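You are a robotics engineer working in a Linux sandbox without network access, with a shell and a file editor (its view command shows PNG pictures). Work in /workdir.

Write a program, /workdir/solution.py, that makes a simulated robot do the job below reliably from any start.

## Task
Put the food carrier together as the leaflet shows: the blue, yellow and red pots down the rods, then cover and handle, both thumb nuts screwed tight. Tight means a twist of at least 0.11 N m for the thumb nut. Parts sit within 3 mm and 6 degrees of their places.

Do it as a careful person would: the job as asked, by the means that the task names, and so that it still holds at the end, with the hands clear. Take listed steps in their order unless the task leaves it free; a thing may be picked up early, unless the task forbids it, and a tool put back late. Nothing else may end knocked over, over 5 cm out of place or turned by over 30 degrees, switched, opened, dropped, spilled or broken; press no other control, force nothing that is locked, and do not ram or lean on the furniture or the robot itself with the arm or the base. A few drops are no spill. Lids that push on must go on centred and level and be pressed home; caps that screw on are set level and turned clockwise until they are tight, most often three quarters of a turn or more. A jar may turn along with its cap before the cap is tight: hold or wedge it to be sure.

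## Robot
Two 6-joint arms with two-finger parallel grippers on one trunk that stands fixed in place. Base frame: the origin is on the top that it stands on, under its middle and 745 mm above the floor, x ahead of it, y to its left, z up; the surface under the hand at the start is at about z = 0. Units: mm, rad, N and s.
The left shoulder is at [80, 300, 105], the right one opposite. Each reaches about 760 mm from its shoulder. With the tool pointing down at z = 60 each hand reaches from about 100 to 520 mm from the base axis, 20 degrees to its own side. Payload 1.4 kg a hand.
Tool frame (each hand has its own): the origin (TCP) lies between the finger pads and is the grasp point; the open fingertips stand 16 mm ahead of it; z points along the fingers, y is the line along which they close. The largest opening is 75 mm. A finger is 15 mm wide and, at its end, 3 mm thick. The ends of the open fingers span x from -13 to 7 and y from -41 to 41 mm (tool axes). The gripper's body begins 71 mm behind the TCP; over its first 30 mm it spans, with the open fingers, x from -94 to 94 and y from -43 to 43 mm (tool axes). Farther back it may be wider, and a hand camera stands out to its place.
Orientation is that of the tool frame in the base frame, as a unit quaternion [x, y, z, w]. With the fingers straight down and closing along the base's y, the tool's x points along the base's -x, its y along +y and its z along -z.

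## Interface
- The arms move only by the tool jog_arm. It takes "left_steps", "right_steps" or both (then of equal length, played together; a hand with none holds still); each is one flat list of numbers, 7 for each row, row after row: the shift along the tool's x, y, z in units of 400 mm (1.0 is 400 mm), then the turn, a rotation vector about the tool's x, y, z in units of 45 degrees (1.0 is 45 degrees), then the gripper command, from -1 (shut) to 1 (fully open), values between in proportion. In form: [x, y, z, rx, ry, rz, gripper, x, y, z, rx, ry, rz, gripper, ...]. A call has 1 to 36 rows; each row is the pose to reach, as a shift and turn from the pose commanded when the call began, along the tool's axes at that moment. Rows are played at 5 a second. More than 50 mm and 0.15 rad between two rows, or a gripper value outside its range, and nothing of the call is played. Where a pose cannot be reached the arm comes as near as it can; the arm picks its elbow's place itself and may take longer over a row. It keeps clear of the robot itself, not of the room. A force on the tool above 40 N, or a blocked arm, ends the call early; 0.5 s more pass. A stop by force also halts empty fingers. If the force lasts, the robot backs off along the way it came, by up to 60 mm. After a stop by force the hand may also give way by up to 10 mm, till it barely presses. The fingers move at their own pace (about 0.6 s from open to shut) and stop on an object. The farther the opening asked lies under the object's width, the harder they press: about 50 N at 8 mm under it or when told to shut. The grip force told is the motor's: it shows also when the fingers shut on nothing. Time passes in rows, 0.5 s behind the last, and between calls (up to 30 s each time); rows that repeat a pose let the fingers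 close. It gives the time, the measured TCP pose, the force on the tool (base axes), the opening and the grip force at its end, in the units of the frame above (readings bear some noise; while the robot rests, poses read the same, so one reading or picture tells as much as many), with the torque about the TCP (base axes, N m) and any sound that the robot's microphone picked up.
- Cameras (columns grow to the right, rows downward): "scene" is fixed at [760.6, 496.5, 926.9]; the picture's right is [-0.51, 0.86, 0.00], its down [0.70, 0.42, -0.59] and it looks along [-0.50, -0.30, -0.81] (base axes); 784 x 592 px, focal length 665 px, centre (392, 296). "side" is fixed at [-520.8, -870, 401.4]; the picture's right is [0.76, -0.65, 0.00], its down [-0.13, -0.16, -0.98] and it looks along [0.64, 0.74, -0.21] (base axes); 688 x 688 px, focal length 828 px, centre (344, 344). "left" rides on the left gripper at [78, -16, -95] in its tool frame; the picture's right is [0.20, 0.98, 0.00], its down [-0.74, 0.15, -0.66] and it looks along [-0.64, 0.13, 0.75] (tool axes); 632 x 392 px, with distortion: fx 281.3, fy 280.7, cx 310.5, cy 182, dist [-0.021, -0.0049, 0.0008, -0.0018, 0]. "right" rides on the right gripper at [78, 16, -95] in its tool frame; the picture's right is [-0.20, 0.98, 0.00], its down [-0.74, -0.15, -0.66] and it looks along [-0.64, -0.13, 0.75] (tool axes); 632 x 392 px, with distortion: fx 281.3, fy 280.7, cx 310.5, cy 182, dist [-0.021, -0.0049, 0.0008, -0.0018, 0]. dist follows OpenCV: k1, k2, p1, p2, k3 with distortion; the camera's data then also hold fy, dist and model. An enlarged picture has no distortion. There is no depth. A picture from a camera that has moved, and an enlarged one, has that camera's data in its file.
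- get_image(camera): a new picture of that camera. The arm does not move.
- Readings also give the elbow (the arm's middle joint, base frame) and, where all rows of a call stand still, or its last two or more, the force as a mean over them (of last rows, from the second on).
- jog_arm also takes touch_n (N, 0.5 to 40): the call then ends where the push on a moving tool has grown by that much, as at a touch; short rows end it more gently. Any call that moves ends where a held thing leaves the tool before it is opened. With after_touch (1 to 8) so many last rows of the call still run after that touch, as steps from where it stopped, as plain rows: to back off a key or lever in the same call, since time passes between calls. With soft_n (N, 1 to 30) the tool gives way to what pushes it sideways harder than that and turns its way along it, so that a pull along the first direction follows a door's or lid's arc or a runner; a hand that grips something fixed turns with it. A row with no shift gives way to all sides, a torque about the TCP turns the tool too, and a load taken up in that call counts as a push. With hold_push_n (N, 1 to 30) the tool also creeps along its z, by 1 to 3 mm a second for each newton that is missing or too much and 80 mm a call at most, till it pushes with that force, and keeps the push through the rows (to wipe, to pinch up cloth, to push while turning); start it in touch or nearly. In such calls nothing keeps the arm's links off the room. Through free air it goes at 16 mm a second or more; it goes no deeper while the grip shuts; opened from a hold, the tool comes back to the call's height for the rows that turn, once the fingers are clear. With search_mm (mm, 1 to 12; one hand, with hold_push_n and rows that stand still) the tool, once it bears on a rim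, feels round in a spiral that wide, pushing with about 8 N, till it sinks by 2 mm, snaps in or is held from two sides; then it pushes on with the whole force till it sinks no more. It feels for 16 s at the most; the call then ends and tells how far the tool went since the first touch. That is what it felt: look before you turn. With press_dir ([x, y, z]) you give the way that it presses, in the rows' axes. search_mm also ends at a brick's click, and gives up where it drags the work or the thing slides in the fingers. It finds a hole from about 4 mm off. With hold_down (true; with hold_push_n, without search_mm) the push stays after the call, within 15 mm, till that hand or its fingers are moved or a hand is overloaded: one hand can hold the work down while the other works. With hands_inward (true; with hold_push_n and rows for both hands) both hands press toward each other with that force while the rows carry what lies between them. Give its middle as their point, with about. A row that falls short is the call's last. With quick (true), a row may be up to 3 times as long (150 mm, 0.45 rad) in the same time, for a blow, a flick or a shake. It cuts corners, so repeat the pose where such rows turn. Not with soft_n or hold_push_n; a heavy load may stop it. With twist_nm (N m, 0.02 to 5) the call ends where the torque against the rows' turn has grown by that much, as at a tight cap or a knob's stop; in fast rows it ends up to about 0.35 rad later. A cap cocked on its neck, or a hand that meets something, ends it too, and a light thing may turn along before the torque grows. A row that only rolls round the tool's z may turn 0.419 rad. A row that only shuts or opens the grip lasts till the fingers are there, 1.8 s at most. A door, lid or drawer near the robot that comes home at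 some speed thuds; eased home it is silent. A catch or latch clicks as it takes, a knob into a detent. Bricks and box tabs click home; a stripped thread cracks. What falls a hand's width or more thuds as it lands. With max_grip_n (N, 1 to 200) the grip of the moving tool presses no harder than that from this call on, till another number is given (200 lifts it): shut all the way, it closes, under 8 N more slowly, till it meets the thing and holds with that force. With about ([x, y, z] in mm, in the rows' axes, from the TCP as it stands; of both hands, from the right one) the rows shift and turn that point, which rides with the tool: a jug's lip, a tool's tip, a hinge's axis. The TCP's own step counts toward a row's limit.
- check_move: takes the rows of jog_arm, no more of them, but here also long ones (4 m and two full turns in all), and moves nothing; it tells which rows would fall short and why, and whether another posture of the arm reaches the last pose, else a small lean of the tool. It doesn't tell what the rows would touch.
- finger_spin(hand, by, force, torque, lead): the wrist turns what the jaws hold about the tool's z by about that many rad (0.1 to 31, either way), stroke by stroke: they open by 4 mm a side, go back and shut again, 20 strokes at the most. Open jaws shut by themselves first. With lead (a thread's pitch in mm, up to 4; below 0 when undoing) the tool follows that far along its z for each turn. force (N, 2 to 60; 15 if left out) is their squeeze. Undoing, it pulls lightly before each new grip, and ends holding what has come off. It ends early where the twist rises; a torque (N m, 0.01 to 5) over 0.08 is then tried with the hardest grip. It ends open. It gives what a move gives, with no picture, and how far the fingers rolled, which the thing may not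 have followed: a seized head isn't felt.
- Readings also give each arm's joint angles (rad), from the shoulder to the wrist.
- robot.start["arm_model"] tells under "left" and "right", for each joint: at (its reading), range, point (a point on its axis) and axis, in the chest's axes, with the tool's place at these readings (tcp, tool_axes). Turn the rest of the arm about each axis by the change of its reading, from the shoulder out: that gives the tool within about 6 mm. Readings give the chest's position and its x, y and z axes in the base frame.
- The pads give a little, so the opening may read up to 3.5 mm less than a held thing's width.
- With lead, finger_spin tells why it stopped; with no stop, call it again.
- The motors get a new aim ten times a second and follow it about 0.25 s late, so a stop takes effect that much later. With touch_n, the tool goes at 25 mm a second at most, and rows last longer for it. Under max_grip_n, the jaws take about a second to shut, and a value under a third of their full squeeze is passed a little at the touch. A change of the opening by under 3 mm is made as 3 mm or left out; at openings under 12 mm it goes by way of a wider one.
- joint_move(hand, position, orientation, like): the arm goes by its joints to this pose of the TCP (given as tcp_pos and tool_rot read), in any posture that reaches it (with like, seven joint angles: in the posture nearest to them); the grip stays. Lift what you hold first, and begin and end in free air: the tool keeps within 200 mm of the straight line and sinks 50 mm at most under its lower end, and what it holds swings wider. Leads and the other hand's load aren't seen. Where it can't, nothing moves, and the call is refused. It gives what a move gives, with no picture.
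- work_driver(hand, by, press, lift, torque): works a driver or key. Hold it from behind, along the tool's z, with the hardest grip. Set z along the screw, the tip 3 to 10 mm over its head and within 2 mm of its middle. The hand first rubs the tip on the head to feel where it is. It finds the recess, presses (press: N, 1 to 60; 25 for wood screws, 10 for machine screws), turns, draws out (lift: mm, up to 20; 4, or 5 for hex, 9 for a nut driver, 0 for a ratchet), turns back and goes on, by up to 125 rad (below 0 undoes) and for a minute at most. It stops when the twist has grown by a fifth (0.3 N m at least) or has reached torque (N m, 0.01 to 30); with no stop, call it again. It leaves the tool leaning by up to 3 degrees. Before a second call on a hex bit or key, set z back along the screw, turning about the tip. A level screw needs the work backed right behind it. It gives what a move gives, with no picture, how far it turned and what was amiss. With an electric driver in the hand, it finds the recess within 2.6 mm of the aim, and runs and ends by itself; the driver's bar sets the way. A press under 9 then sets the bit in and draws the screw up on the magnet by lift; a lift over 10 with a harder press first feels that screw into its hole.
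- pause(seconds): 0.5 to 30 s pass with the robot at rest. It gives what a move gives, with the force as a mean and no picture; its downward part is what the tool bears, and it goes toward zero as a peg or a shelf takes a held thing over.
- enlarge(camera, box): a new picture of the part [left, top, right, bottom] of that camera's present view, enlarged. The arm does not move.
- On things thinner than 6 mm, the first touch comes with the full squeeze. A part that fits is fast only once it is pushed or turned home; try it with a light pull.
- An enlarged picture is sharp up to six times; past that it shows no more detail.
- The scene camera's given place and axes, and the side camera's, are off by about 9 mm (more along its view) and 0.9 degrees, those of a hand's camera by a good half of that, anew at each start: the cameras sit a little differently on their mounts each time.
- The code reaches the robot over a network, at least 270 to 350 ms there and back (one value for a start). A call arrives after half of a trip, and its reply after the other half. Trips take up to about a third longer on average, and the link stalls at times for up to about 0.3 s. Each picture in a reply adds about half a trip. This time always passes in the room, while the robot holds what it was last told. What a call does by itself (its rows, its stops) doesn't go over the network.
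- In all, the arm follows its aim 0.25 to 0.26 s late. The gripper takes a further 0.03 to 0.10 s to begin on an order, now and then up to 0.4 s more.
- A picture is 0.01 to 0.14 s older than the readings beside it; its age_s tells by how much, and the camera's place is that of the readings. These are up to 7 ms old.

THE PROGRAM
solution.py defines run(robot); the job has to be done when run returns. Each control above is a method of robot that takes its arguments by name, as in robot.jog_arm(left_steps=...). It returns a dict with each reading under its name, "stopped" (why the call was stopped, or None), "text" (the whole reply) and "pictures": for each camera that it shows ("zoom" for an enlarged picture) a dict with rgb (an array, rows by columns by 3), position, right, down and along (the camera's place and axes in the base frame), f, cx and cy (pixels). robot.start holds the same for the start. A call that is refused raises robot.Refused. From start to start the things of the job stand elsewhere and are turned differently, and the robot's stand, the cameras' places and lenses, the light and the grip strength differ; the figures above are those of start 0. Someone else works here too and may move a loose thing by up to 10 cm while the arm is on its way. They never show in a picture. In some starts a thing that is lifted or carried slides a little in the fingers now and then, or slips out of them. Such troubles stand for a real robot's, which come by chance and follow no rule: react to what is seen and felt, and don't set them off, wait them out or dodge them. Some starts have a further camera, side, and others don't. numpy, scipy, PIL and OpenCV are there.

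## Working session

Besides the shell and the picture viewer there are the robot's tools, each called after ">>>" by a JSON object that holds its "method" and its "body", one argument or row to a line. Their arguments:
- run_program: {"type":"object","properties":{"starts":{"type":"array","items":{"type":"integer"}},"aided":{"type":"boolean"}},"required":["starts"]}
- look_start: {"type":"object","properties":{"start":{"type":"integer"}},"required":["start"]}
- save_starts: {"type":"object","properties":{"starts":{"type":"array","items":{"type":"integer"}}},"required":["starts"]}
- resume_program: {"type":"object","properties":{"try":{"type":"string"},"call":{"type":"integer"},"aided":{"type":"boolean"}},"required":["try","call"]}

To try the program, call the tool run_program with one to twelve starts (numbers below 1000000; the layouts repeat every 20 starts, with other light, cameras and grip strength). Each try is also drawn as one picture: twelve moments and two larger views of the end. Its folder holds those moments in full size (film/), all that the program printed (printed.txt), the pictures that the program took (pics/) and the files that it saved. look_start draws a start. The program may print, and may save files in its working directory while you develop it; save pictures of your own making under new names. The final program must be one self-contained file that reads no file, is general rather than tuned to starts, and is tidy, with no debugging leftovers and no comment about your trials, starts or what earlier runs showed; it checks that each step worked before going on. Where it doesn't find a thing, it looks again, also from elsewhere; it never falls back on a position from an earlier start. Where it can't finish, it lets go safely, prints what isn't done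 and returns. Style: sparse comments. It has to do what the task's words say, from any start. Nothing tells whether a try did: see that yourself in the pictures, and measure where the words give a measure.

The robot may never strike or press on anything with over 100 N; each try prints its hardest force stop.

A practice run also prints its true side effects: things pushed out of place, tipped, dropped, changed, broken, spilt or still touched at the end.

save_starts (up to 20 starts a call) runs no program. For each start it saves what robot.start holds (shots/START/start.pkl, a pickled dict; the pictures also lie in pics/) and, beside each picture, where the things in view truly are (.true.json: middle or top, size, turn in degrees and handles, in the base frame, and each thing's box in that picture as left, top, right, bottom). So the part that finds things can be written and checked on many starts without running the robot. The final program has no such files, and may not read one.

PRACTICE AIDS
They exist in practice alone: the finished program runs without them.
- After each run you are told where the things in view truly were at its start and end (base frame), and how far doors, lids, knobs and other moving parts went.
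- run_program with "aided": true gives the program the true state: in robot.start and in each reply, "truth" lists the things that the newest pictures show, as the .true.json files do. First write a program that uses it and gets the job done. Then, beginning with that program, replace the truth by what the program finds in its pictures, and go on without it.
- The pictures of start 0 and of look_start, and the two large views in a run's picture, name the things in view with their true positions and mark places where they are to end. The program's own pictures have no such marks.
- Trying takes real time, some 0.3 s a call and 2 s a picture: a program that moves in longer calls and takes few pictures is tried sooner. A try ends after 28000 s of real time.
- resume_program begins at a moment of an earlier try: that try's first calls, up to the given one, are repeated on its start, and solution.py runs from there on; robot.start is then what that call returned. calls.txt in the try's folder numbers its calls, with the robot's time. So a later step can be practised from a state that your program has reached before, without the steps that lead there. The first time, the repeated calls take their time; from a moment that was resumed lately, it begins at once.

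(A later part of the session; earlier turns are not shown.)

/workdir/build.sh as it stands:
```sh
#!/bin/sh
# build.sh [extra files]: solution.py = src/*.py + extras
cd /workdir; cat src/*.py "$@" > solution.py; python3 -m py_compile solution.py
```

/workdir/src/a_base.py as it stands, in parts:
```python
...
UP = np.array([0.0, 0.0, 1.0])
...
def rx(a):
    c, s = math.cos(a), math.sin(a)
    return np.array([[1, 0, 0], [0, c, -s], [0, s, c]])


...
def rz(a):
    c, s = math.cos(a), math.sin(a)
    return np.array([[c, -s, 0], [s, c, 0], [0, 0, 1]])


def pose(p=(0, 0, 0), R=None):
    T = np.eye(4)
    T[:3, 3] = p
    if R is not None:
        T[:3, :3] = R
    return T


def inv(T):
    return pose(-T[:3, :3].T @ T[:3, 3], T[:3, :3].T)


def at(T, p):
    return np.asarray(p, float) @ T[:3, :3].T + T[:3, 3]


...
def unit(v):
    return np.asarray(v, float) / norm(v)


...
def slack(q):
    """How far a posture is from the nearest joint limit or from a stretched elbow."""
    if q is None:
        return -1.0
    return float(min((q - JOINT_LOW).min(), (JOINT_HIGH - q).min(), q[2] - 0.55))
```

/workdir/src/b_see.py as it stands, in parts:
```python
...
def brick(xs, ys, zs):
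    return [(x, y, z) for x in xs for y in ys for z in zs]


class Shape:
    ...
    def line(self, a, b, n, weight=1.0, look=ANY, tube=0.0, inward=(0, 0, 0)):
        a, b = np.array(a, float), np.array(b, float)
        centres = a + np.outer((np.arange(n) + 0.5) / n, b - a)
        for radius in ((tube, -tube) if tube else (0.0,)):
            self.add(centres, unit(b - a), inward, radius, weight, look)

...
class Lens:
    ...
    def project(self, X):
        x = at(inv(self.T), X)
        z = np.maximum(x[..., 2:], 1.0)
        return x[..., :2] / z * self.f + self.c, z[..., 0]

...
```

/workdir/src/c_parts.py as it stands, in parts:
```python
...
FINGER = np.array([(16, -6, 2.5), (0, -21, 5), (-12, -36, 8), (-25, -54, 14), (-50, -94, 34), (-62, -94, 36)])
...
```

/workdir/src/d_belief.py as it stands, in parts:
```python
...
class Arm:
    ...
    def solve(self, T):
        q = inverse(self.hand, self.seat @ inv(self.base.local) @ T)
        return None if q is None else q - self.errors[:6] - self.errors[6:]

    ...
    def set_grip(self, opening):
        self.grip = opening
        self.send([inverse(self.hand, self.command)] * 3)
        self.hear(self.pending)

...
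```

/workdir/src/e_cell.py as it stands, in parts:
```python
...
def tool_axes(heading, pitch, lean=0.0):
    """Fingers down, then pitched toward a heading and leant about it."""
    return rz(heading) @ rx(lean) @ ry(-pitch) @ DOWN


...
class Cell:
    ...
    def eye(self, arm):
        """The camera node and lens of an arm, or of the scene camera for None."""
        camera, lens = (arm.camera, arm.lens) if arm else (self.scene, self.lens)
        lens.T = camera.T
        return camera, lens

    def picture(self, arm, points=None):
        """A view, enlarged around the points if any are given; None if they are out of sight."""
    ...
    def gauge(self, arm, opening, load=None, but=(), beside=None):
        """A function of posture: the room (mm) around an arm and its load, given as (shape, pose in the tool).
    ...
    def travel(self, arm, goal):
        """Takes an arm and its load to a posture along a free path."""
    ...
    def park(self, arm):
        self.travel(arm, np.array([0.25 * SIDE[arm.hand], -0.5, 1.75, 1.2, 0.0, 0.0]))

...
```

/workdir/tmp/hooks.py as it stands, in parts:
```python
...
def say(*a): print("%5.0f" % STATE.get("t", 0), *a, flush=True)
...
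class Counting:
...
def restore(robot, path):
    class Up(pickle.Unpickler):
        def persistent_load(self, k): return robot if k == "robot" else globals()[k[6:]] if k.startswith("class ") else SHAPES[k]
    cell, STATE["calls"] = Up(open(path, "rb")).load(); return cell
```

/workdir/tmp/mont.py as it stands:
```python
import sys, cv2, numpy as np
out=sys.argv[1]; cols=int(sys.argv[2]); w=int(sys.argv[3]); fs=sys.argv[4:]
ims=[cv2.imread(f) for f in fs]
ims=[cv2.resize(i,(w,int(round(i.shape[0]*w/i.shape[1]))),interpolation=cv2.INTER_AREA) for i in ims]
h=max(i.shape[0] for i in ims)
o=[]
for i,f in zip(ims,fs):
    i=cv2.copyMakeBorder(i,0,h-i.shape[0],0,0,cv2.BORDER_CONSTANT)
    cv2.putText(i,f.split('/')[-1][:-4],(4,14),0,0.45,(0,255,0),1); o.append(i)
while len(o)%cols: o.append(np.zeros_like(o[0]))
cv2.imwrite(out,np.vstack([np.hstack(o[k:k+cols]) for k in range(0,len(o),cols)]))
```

View /workdir/tmp/a.png

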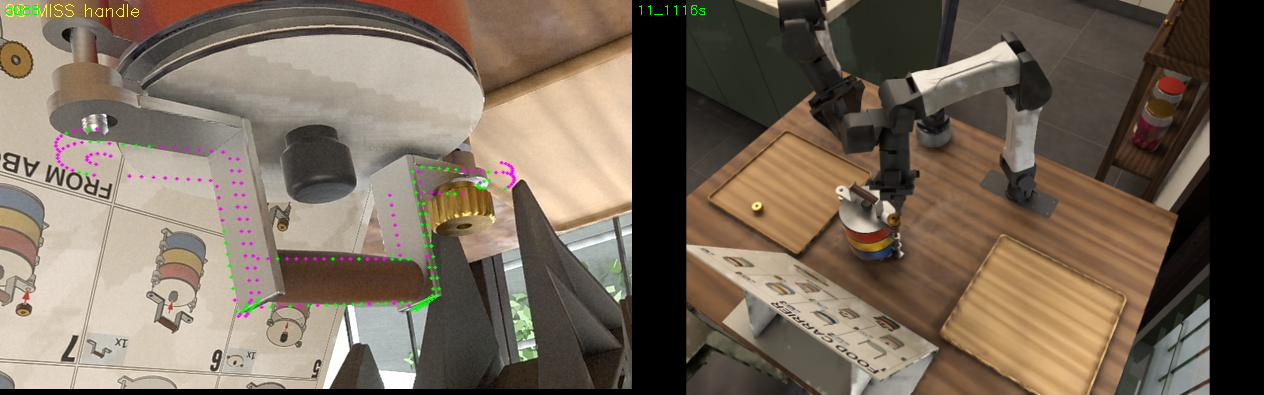

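```bash
cd /workdir && grep -E "^ +10(04|50|57) " runs/018_start0/printed.txt | grep -v TRUE | cut -c1-150; rm -f tmp/a.png; r=runs/018_start0; python3 tmp/mont.py tmp/a.png 2 632 $r/o072.jpg $r/o080.jpg
```

```text
 1004   see handle right #72 q 0.73 s 1.0 sh 0.93 d [-0.25  0.25  0.09] 0.3 (389.0 75.4 137.2 yaw -54.0 tilt 0.5)
 1004   see cover right #73 q 0.80 s 2.1 sh 0.60 d [ 0.35 -0.06 -0.25] 0.2 (389.8 75.6 123.3 yaw 126.3 tilt 0.3)
 1004   see frame right #74 q 0.73 s 1.4 sh 0.17 d [ 0.06 -0.53  0.42] 0.1 (389.7 74.2 -0.3 yaw 126.0 tilt 0.5)
 1004   see second thumb nut right #75 q 0.77 s 1.5 sh 0.93 d [ 0.56 -1.99  0.39] 0.3 (347.7 132.4 141.3 yaw -30.2 tilt 0.3)
 1004 NUT (70.6 -0.1 142.2 yaw -156.2 tilt 0.3) frame (389.6 74.1 -0.3 yaw 126.0 tilt 0.5)
 1050   miss handle right #80 q 0.75 s 6.9 share 0.88
 1050   see cover right #81 q 0.76 s 4.1 sh 0.60 d [-0.96  2.43  0.88] 0.9 (389.1 78.2 123.9 yaw 126.1 tilt 1.1)
 1050   see frame right #82 q 0.71 s 5.1 sh 0.13 d [ 2.35  3.58 -3.88] 1.2 (389.8 76.1 0.1 yaw 125.0 tilt 1.0)
 1050   see second thumb nut right #83 q 0.79 s 1.1 sh 0.81 d [ 0.86 -0.83  0.15] 0.2 (350.4 137.9 140.8 yaw -31.3 tilt 0.6)
 1050 NUT (70.7 -2.7 142.1 yaw -156.2 tilt 0.8) frame (389.8 76.1 0.1 yaw 125.0 tilt 1.0)
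 1057   see handle left #84 q 0.72 s 5.6 sh 0.60 d [-1.03 -0.62  0.94] 2.1 (388.2 77.9 137.9 yaw -57.0 tilt 1.0)
 1057   see cover left #85 q 0.79 s 3.6 sh 0.43 d [ 0.06 -0.66  0.12] 0.3 (389.1 78.1 123.9 yaw 123.4 tilt 1.1)
 1057   miss frame left #86 q 0.52 s 2.6 share 0.10
 1057   see second thumb nut left #87 q 0.80 s 1.6 sh 1.00 d [-0.23 -0.67 -0.1 ] 0.6 (350.6 138.3 140.6 yaw -33.2 tilt 0.3)
 1057 NUT (71.1 -1.3 141.6 yaw -156.3 tilt 0.9) frame (389.5 75.6 0.3 yaw 123.2 tilt 1.1)
```

View /workdir/tmp/a.png

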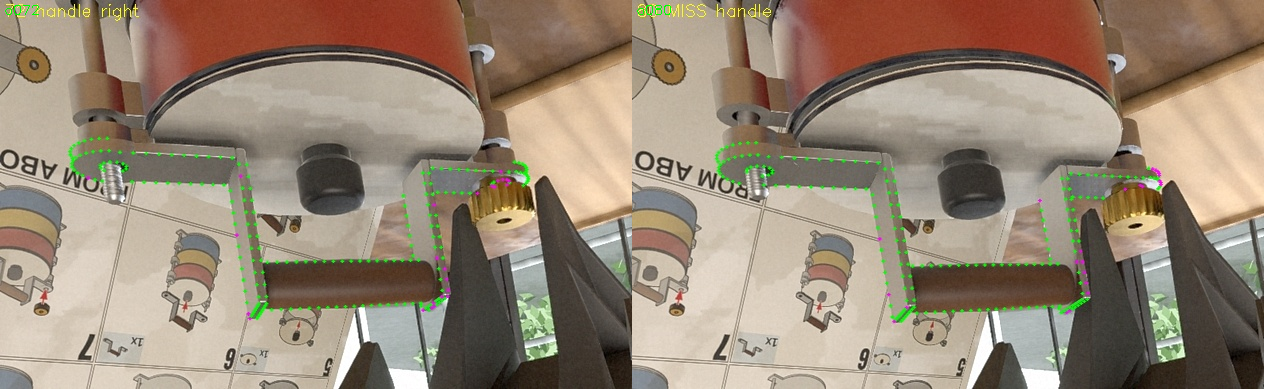

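```bash
cd /workdir
cat > tmp/exp.py <<'EOF'
def draw(cell, eye, arm, tag):
    v = cell.picture(eye, at(arm.T, brick((-100, 20), (-45, 45), (-80, 25)))); v.T = eye.camera.T
    im = (255*(v.rgb/255.)**0.55).astype("uint8").copy(); o = arm.opening / 2
    for k in (1, -1):
        for pts, c in (([(far, k*o, z) for z, far, t in FINGER], (0,255,0)), ([(8, k*o, z) for z, far, t in FINGER], (0,255,0)), ([(8, k*(o+t), z) for z, far, t in FINGER], (255,0,255)), ([(far, k*(o+t), z) for z, far, t in FINGER], (255,255,0))):
            cv2.polylines(im, [(v.project(at(arm.T, pts))[0]*16).astype(np.int32)], False, c, 1, cv2.LINE_AA, 4)
    cv2.imwrite(f"f_{tag}.png", im[:, :, ::-1])
    pickle.dump((v.rgb, v.f, v.c, inv(arm.T) @ v.T, arm.opening), open(f"f_{tag}.pkl", "wb"))
def run(robot):
    robot = Counting(robot)
    cell = restore(robot, "/workdir/runs/013_start0/cp_handle.pkl")
    arm = cell.arms["left"]; watcher = cell.arms["right"]
    arm.set_grip(35)
    cell.travel(arm, arm.solve(pose([330, 0, 300], tool_axes(-0.6, 0.9))))
    for tag, d in dict(y1=(-0.1, -1, 0.1), y2=(0, -1, 0.6), z=(-0.2, -0.3, 1), x=(-1, -0.4, 0.6), x2=(0.7, -0.7, 0.3)).items():
        best = None
        for T in [pose([x, y, z], tool_axes(h, p)) for x in (280, 340) for y in (0, -60) for z in (270, 330) for h in (-0.2, -0.7, -1.2, -1.7, 0.4, 1.0) for p in (0.5, 0.9, 1.3, 1.6)]:
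            q = arm.solve(T)
            if slack(q) < 0.1 or q[2] > 2.25 or cell.gauge(arm, 35, beside=[])(q) < 40: continue
            target = at(T, [-25, 0, -20]); e = T[:3, :3] @ unit(d)
            for roll in np.linspace(-3, 3, 13):
                side = unit(np.cross(-e, UP)); R = np.c_[side, np.cross(-e, side), -e] @ rz(roll)
                C = pose(target + 240 * e, R @ rx(-0.25)); w = watcher.solve(C @ inv(watcher.camera.local))
                if slack(w) > 0.1 and w[2] < 2.25 and (best is None or min(slack(w), slack(q)) > best[0]) and cell.gauge(watcher, 40, beside=[q])(w) > 25: best = (min(slack(w), slack(q)), q, w)
        if best is None: say("none", tag); continue
        cell.park(watcher); cell.travel(arm, best[1]); cell.travel(watcher, best[2]); cell.picture(arm); draw(cell, watcher, arm, tag)
EOF
./build.sh tmp/hooks.py tmp/exp.py
```

```text
(no output)
```

>>> {"method": "resume_program", "body": {
  "try": "013_start0",
  "call": 264
}}

```text
start 0: the program ran to its end; ended at 507 s after 22 calls; force stops 0; side effects: none; picture: runs/019_start0/film.png
truly, at the start (base frame, mm): carrier frame middle [389.0, 76.0, 76.0], turned 127.0 degrees; blue enamel pot middle [320.0, -133.0, 27.0], turned 0.0 degrees; yellow enamel pot middle [308.0, 550.0, 27.0], turned 0.0 degrees; red enamel pot middle [307.0, 400.0, 27.0], turned 0.0 degrees; enamel cover middle [320.0, -283.0, 20.0], turned 0.0 degrees; carrying handle middle [442.0, 475.0, 32.0], turned -90.0 degrees; thumb nut middle [452.0, -148.0, 13.0], turned -90.0 degrees; thumb nut middle [452.0, -228.0, 13.0], turned -90.0 degrees; cover tray middle [355.0, -208.0, 6.0], turned -90.0 degrees; pot tray middle [342.0, 475.0, 6.0], turned -90.0 degrees; food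 carrier leaflet middle [605.0, 127.0, 133.0], turned -90.0 degrees; linen tray middle [505.0, -203.0, -157.0], turned -90.0 degrees; brown carton front bottom flap middle [86.0, 237.0, -161.0], turned to 0.0 degrees (shut 90.0, open 0.0)
truly, at the end (base frame, mm): carrier frame middle [389.0, 76.0, 76.0], turned 127.0 degrees; blue enamel pot middle [389.0, 75.0, 28.0], turned -53.0 degrees; yellow enamel pot middle [389.0, 75.0, 68.0], turned -53.0 degrees; red enamel pot middle [390.0, 76.0, 108.0], turned -53.0 degrees; enamel cover middle [389.0, 77.0, 138.0], turned 127.0 degrees; carrying handle middle [389.0, 76.0, 164.0], turned 127.0 degrees; thumb nut middle [452.0, -148.0, 13.0], turned -90.0 degrees; thumb nut middle [452.0, -228.0, 13.0], turned -90.0 degrees; cover tray middle [355.0, -208.0, 6.0], turned -90.0 degrees; food carrier leaflet middle [605.0, 127.0, 133.0], turned -90.0 degrees
truly, parts that move: brown carton front bottom flap turns from 90 (shut) to 0 (open) degrees: 0 at the start, 0 to 0 on the way, 0 at the end
  506 none x2
```

```bash
cd /workdir && rm -f tmp/a.png; r=runs/019_start0; python3 tmp/mont.py tmp/a.png 2 632 $r/f_*.png
```

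```text
(no output)
```

View /workdir/tmp/a.png

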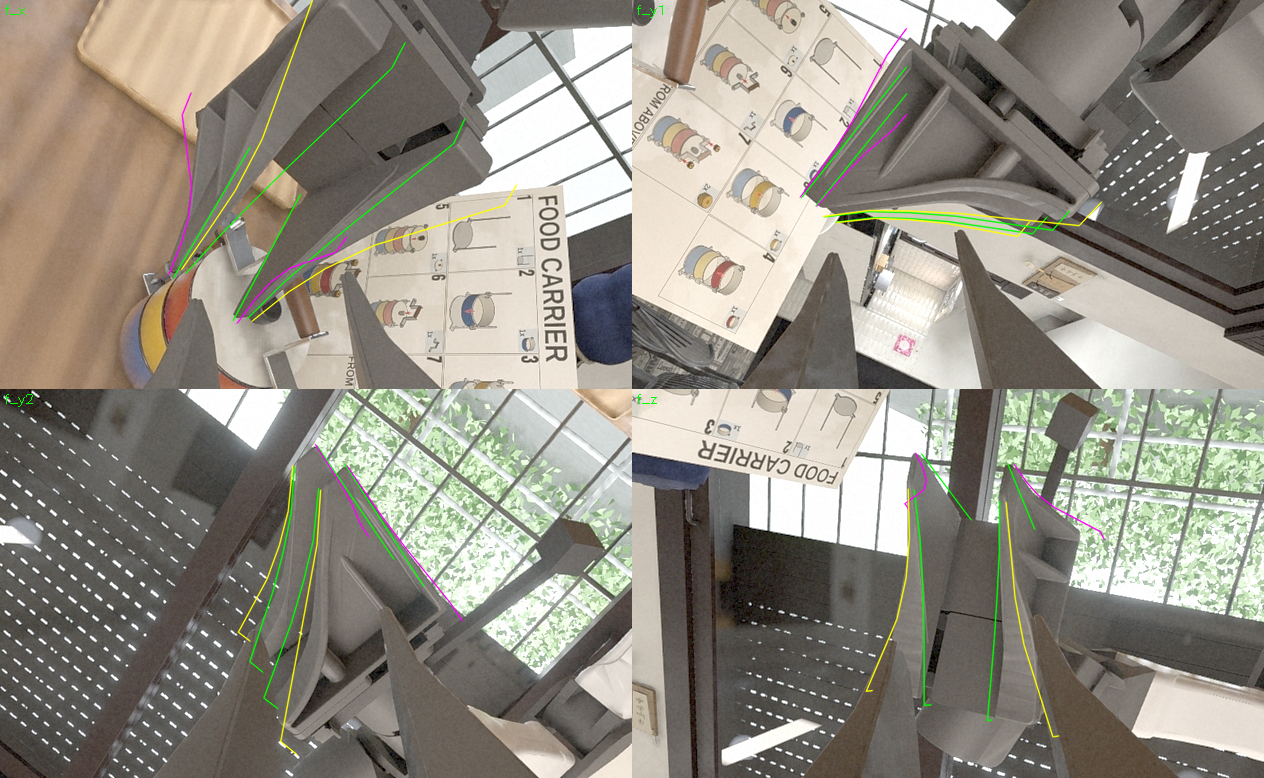

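```bash
cd /workdir && cat > tmp/rect.py <<'EOF'
import pickle, numpy as np, cv2
def rect(tag, fn, xr, zr, s=5):
    rgb,f,c,C,o = pickle.load(open(f'runs/019_start0/f_{tag}.pkl','rb'))
    a,b = np.meshgrid(np.arange(*xr,1/s), np.arange(*zr,1/s)); X = fn(a,b,o/2,C)
    x=(X-C[:3,3])@C[:3,:3]; uv=(x[...,:2]/x[...,2:]*f+c).astype('f4')
    im=cv2.remap((255*(rgb/255.)**.5).astype('u1'),uv[...,0],uv[...,1],cv2.INTER_CUBIC)[:,:,::-1].copy()
    for v in range(int(np.ceil(xr[0]/10))*10,xr[1],10):
        u=int((v-xr[0])*s); cv2.line(im,(u,0),(u,999),(0,200,0) if v else (0,0,255),1); cv2.putText(im,str(v),(u+1,10),0,.35,(0,0,255))
    for v in range(int(np.ceil(zr[0]/10))*10,zr[1],10):
        u=int((v-zr[0])*s); cv2.line(im,(0,u),(999,u),(0,200,0) if v else (0,0,255),1); cv2.putText(im,str(v),(0,u-1),0,.35,(0,0,255))
    print(tag, C[:3,3].round()); return im
A=rect('y1',lambda a,b,o,C: np.stack([a,0*a+np.sign(C[1,3])*o,b],-1),(-110,20),(-80,25))
B=rect('x',lambda a,b,o,C: np.stack([-np.interp(-b,[-16,0,20,40,55,62],[5,17,31,52,85,94]),a,b],-1),(-55,55),(-80,25))
cv2.imwrite('tmp/a.png',np.hstack([A,B]))
EOF
rm -f tmp/a.png; python3 tmp/rect.py
```

```text
y1 [ -49. -239.    4.]
x [-220.  -77.   97.]
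```

View /workdir/tmp/a.png

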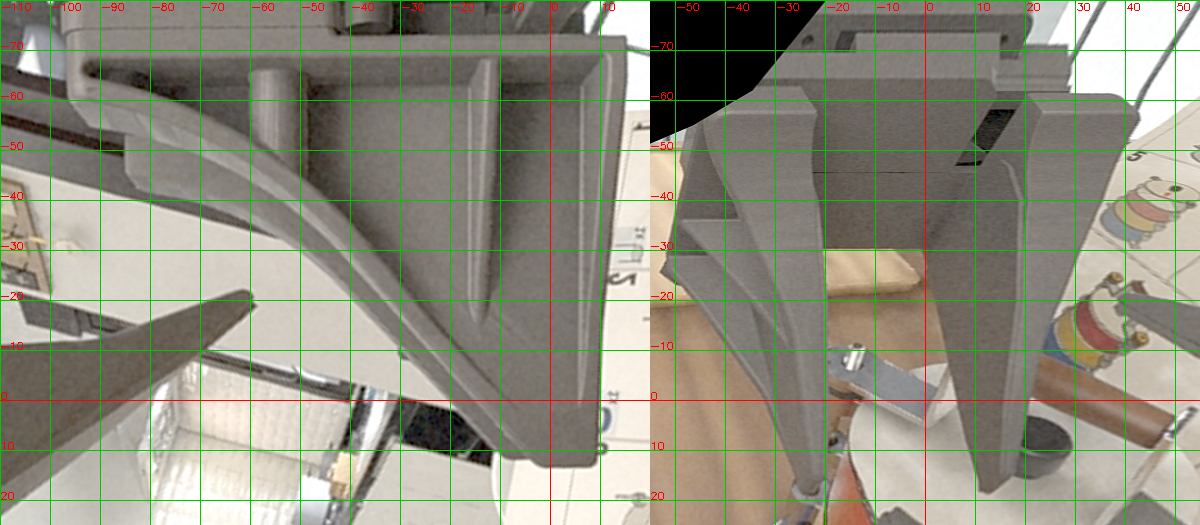

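```bash
cd /workdir && grep -E "^ +(564|567|611|614|634|703) " runs/017_start0/printed.txt | grep -E "handle|cover|frame" | grep -v NUT | cut -c1-150
```

```text
  564   see handle left #17 q 0.71 s 1.0 sh 0.46 d [ 0.65  0.92 -0.22] 0.3 (389.8 73.7 137.4 yaw -53.3 tilt 0.4)
  564   see cover left #18 q 0.74 s 2.5 sh 0.39 d [-0.04 -0.82  0.16] 0.1 (390.3 74.4 123.5 yaw 126.8 tilt 0.3)
  564   see frame left #19 q 0.66 s 1.2 sh 0.07 d [0.2  0.05 0.02] 0.2 (390.0 73.2 -0.0 yaw 126.9 tilt 0.3)
  564   see handle right #21 q 0.75 s 3.4 sh 0.95 d [-1.16  1.04 -0.18] 0.3 (388.8 74.3 137.3 yaw -53.4 tilt 0.4)
  564   see cover right #22 q 0.76 s 1.1 sh 0.64 d [ 0.73 -1.   -0.29] 3.6 (389.8 74.0 123.3 yaw 123.1 tilt 0.2)
  564   see frame right #23 q 0.68 s 3.0 sh 0.22 d [-1.42 -1.58  1.5 ] 0.6 (388.7 72.5 0.1 yaw 123.6 tilt 0.2)
  567   see handle left #25 q 0.72 s 2.1 sh 0.38 d [ 0.34  0.44 -1.15] 3.3 (388.8 73.6 136.8 yaw -53.3 tilt 0.5)
  567   see cover left #26 q 0.74 s 2.1 sh 0.39 d [ 0.18 -0.76  0.16] 0.2 (389.5 73.9 122.9 yaw 127.0 tilt 0.4)
  567   miss frame left #27 q 0.58 s 1.0 share 0.05
  567   see handle right #29 q 0.75 s 1.9 sh 0.95 d [-0.38  1.06  0.27] 0.1 (388.7 74.4 137.3 yaw -53.4 tilt 0.4)
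  567   see cover right #30 q 0.79 s 0.9 sh 0.60 d [ 0.93 -0.92 -0.39] 0.3 (389.8 74.1 123.2 yaw 127.0 tilt 0.1)
  567   see frame right #31 q 0.74 s 1.7 sh 0.20 d [ 0.77  0.88 -1.34] 0.3 (389.2 73.0 -0.3 yaw 126.8 tilt 0.2)
  611   see handle left #65 q 0.72 s 1.2 sh 0.39 d [-0.01  1.28 -0.23] 0.4 (390.0 73.4 137.1 yaw -53.3 tilt 0.5)
  611   see cover left #66 q 0.76 s 2.0 sh 0.40 d [-0.02  0.04  0.48] 0.1 (390.6 74.3 123.3 yaw 127.0 tilt 0.4)
  611   miss frame left #67 q 0.61 s 1.1 share 0.04
  611   see handle right #69 q 0.75 s 3.2 sh 0.95 d [-1.15  1.07  0.16] 0.4 (389.0 74.4 137.3 yaw -53.4 tilt 0.5)
  611   see cover right #70 q 0.75 s 1.2 sh 0.65 d [ 0.65 -1.06 -0.25] 3.9 (390.0 74.0 123.4 yaw 122.9 tilt 0.2)
  611   see frame right #71 q 0.72 s 3.5 sh 0.17 d [ 0.71  0.35 -0.32] 0.9 (390.0 73.1 -0.5 yaw 122.4 tilt 0.4)
  614   see handle left #73 q 0.69 s 1.5 sh 0.27 d [ 0.64 -0.21 -0.67] 4.6 (390.4 73.8 136.6 yaw -53.1 tilt 0.6)
  614   see cover left #74 q 0.76 s 1.6 sh 0.37 d [ 0.17 -0.69  0.27] 0.1 (391.2 74.0 122.8 yaw 127.2 tilt 0.6)
  614   miss frame left #75 q 0.56 s 0.9 share 0.06
  614   see handle right #77 q 0.75 s 4.0 sh 0.95 d [-1.56  1.15  0.57] 0.6 (389.5 74.9 137.1 yaw -53.4 tilt 0.4)
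  614   see cover right #78 q 0.67 s 3.5 sh 0.65 d [-1.64 -4.26  0.34] 1.7 (388.7 72.0 123.2 yaw 125.6 tilt 0.4)
  614   see frame right #79 q 0.73 s 1.9 sh 0.20 d [ 0.35  0.7  -0.48] 0.4 (389.0 72.0 -0.5 yaw 125.5 tilt 0.3)
  634   see handle left #89 q 0.72 s 1.0 sh 0.43 d [0.26 0.84 0.1 ] 0.4 (390.2 74.2 137.1 yaw -53.3 tilt 0.2)
  634   see cover left #90 q 0.76 s 2.3 sh 0.40 d [-0.01 -0.49  0.3 ] 0.2 (390.8 74.9 123.3 yaw 127.0 tilt 0.2)
  634   miss frame left #91 q 0.56 s 0.9 share 0.04
  634   see handle right #93 q 0.76 s 2.5 sh 0.95 d [-1.28  0.54  0.11] 0.3 (389.3 74.7 137.1 yaw -53.3 tilt 0.4)
  634   see cover right #94 q 0.75 s 0.9 sh 0.65 d [ 0.45 -1.38 -0.13] 3.9 (390.2 74.2 123.2 yaw 123.0 tilt 0.1)
  634   see frame right #95 q 0.63 s 2.3 sh 0.17 d [ 1.1   0.9  -1.31] 0.5 (389.9 73.3 -0.5 yaw 122.5 tilt 0.3)
  703   see handle left #169 q 0.72 s 1.1 sh 0.30 d [-0.17 -0.37 -0.51] 0.3 (389.6 73.5 136.6 yaw -53.2 tilt 0.5)
  703   see cover left #170 q 0.76 s 1.4 sh 0.47 d [ 0.17 -0.51  0.17] 0.1 (390.3 74.1 122.9 yaw 127.2 tilt 0.4)
  703   miss frame left #171 q 0.53 s 1.7 share 0.04
  703   see handle right #173 q 0.74 s 3.1 sh 0.94 d [-0.73  0.8   0.39] 0.3 (389.2 74.2 137.1 yaw -53.3 tilt 0.5)
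  703   see cover right #174 q 0.75 s 1.2 sh 0.65 d [ 0.65 -0.86 -0.31] 4.2 (390.2 73.9 123.2 yaw 122.8 tilt 0.2)
  703   see frame right #175 q 0.68 s 2.6 sh 0.16 d [ 0.44 -0.24  0.32] 0.6 (390.2 72.8 -0.6 yaw 122.3 tilt 0.5)
```

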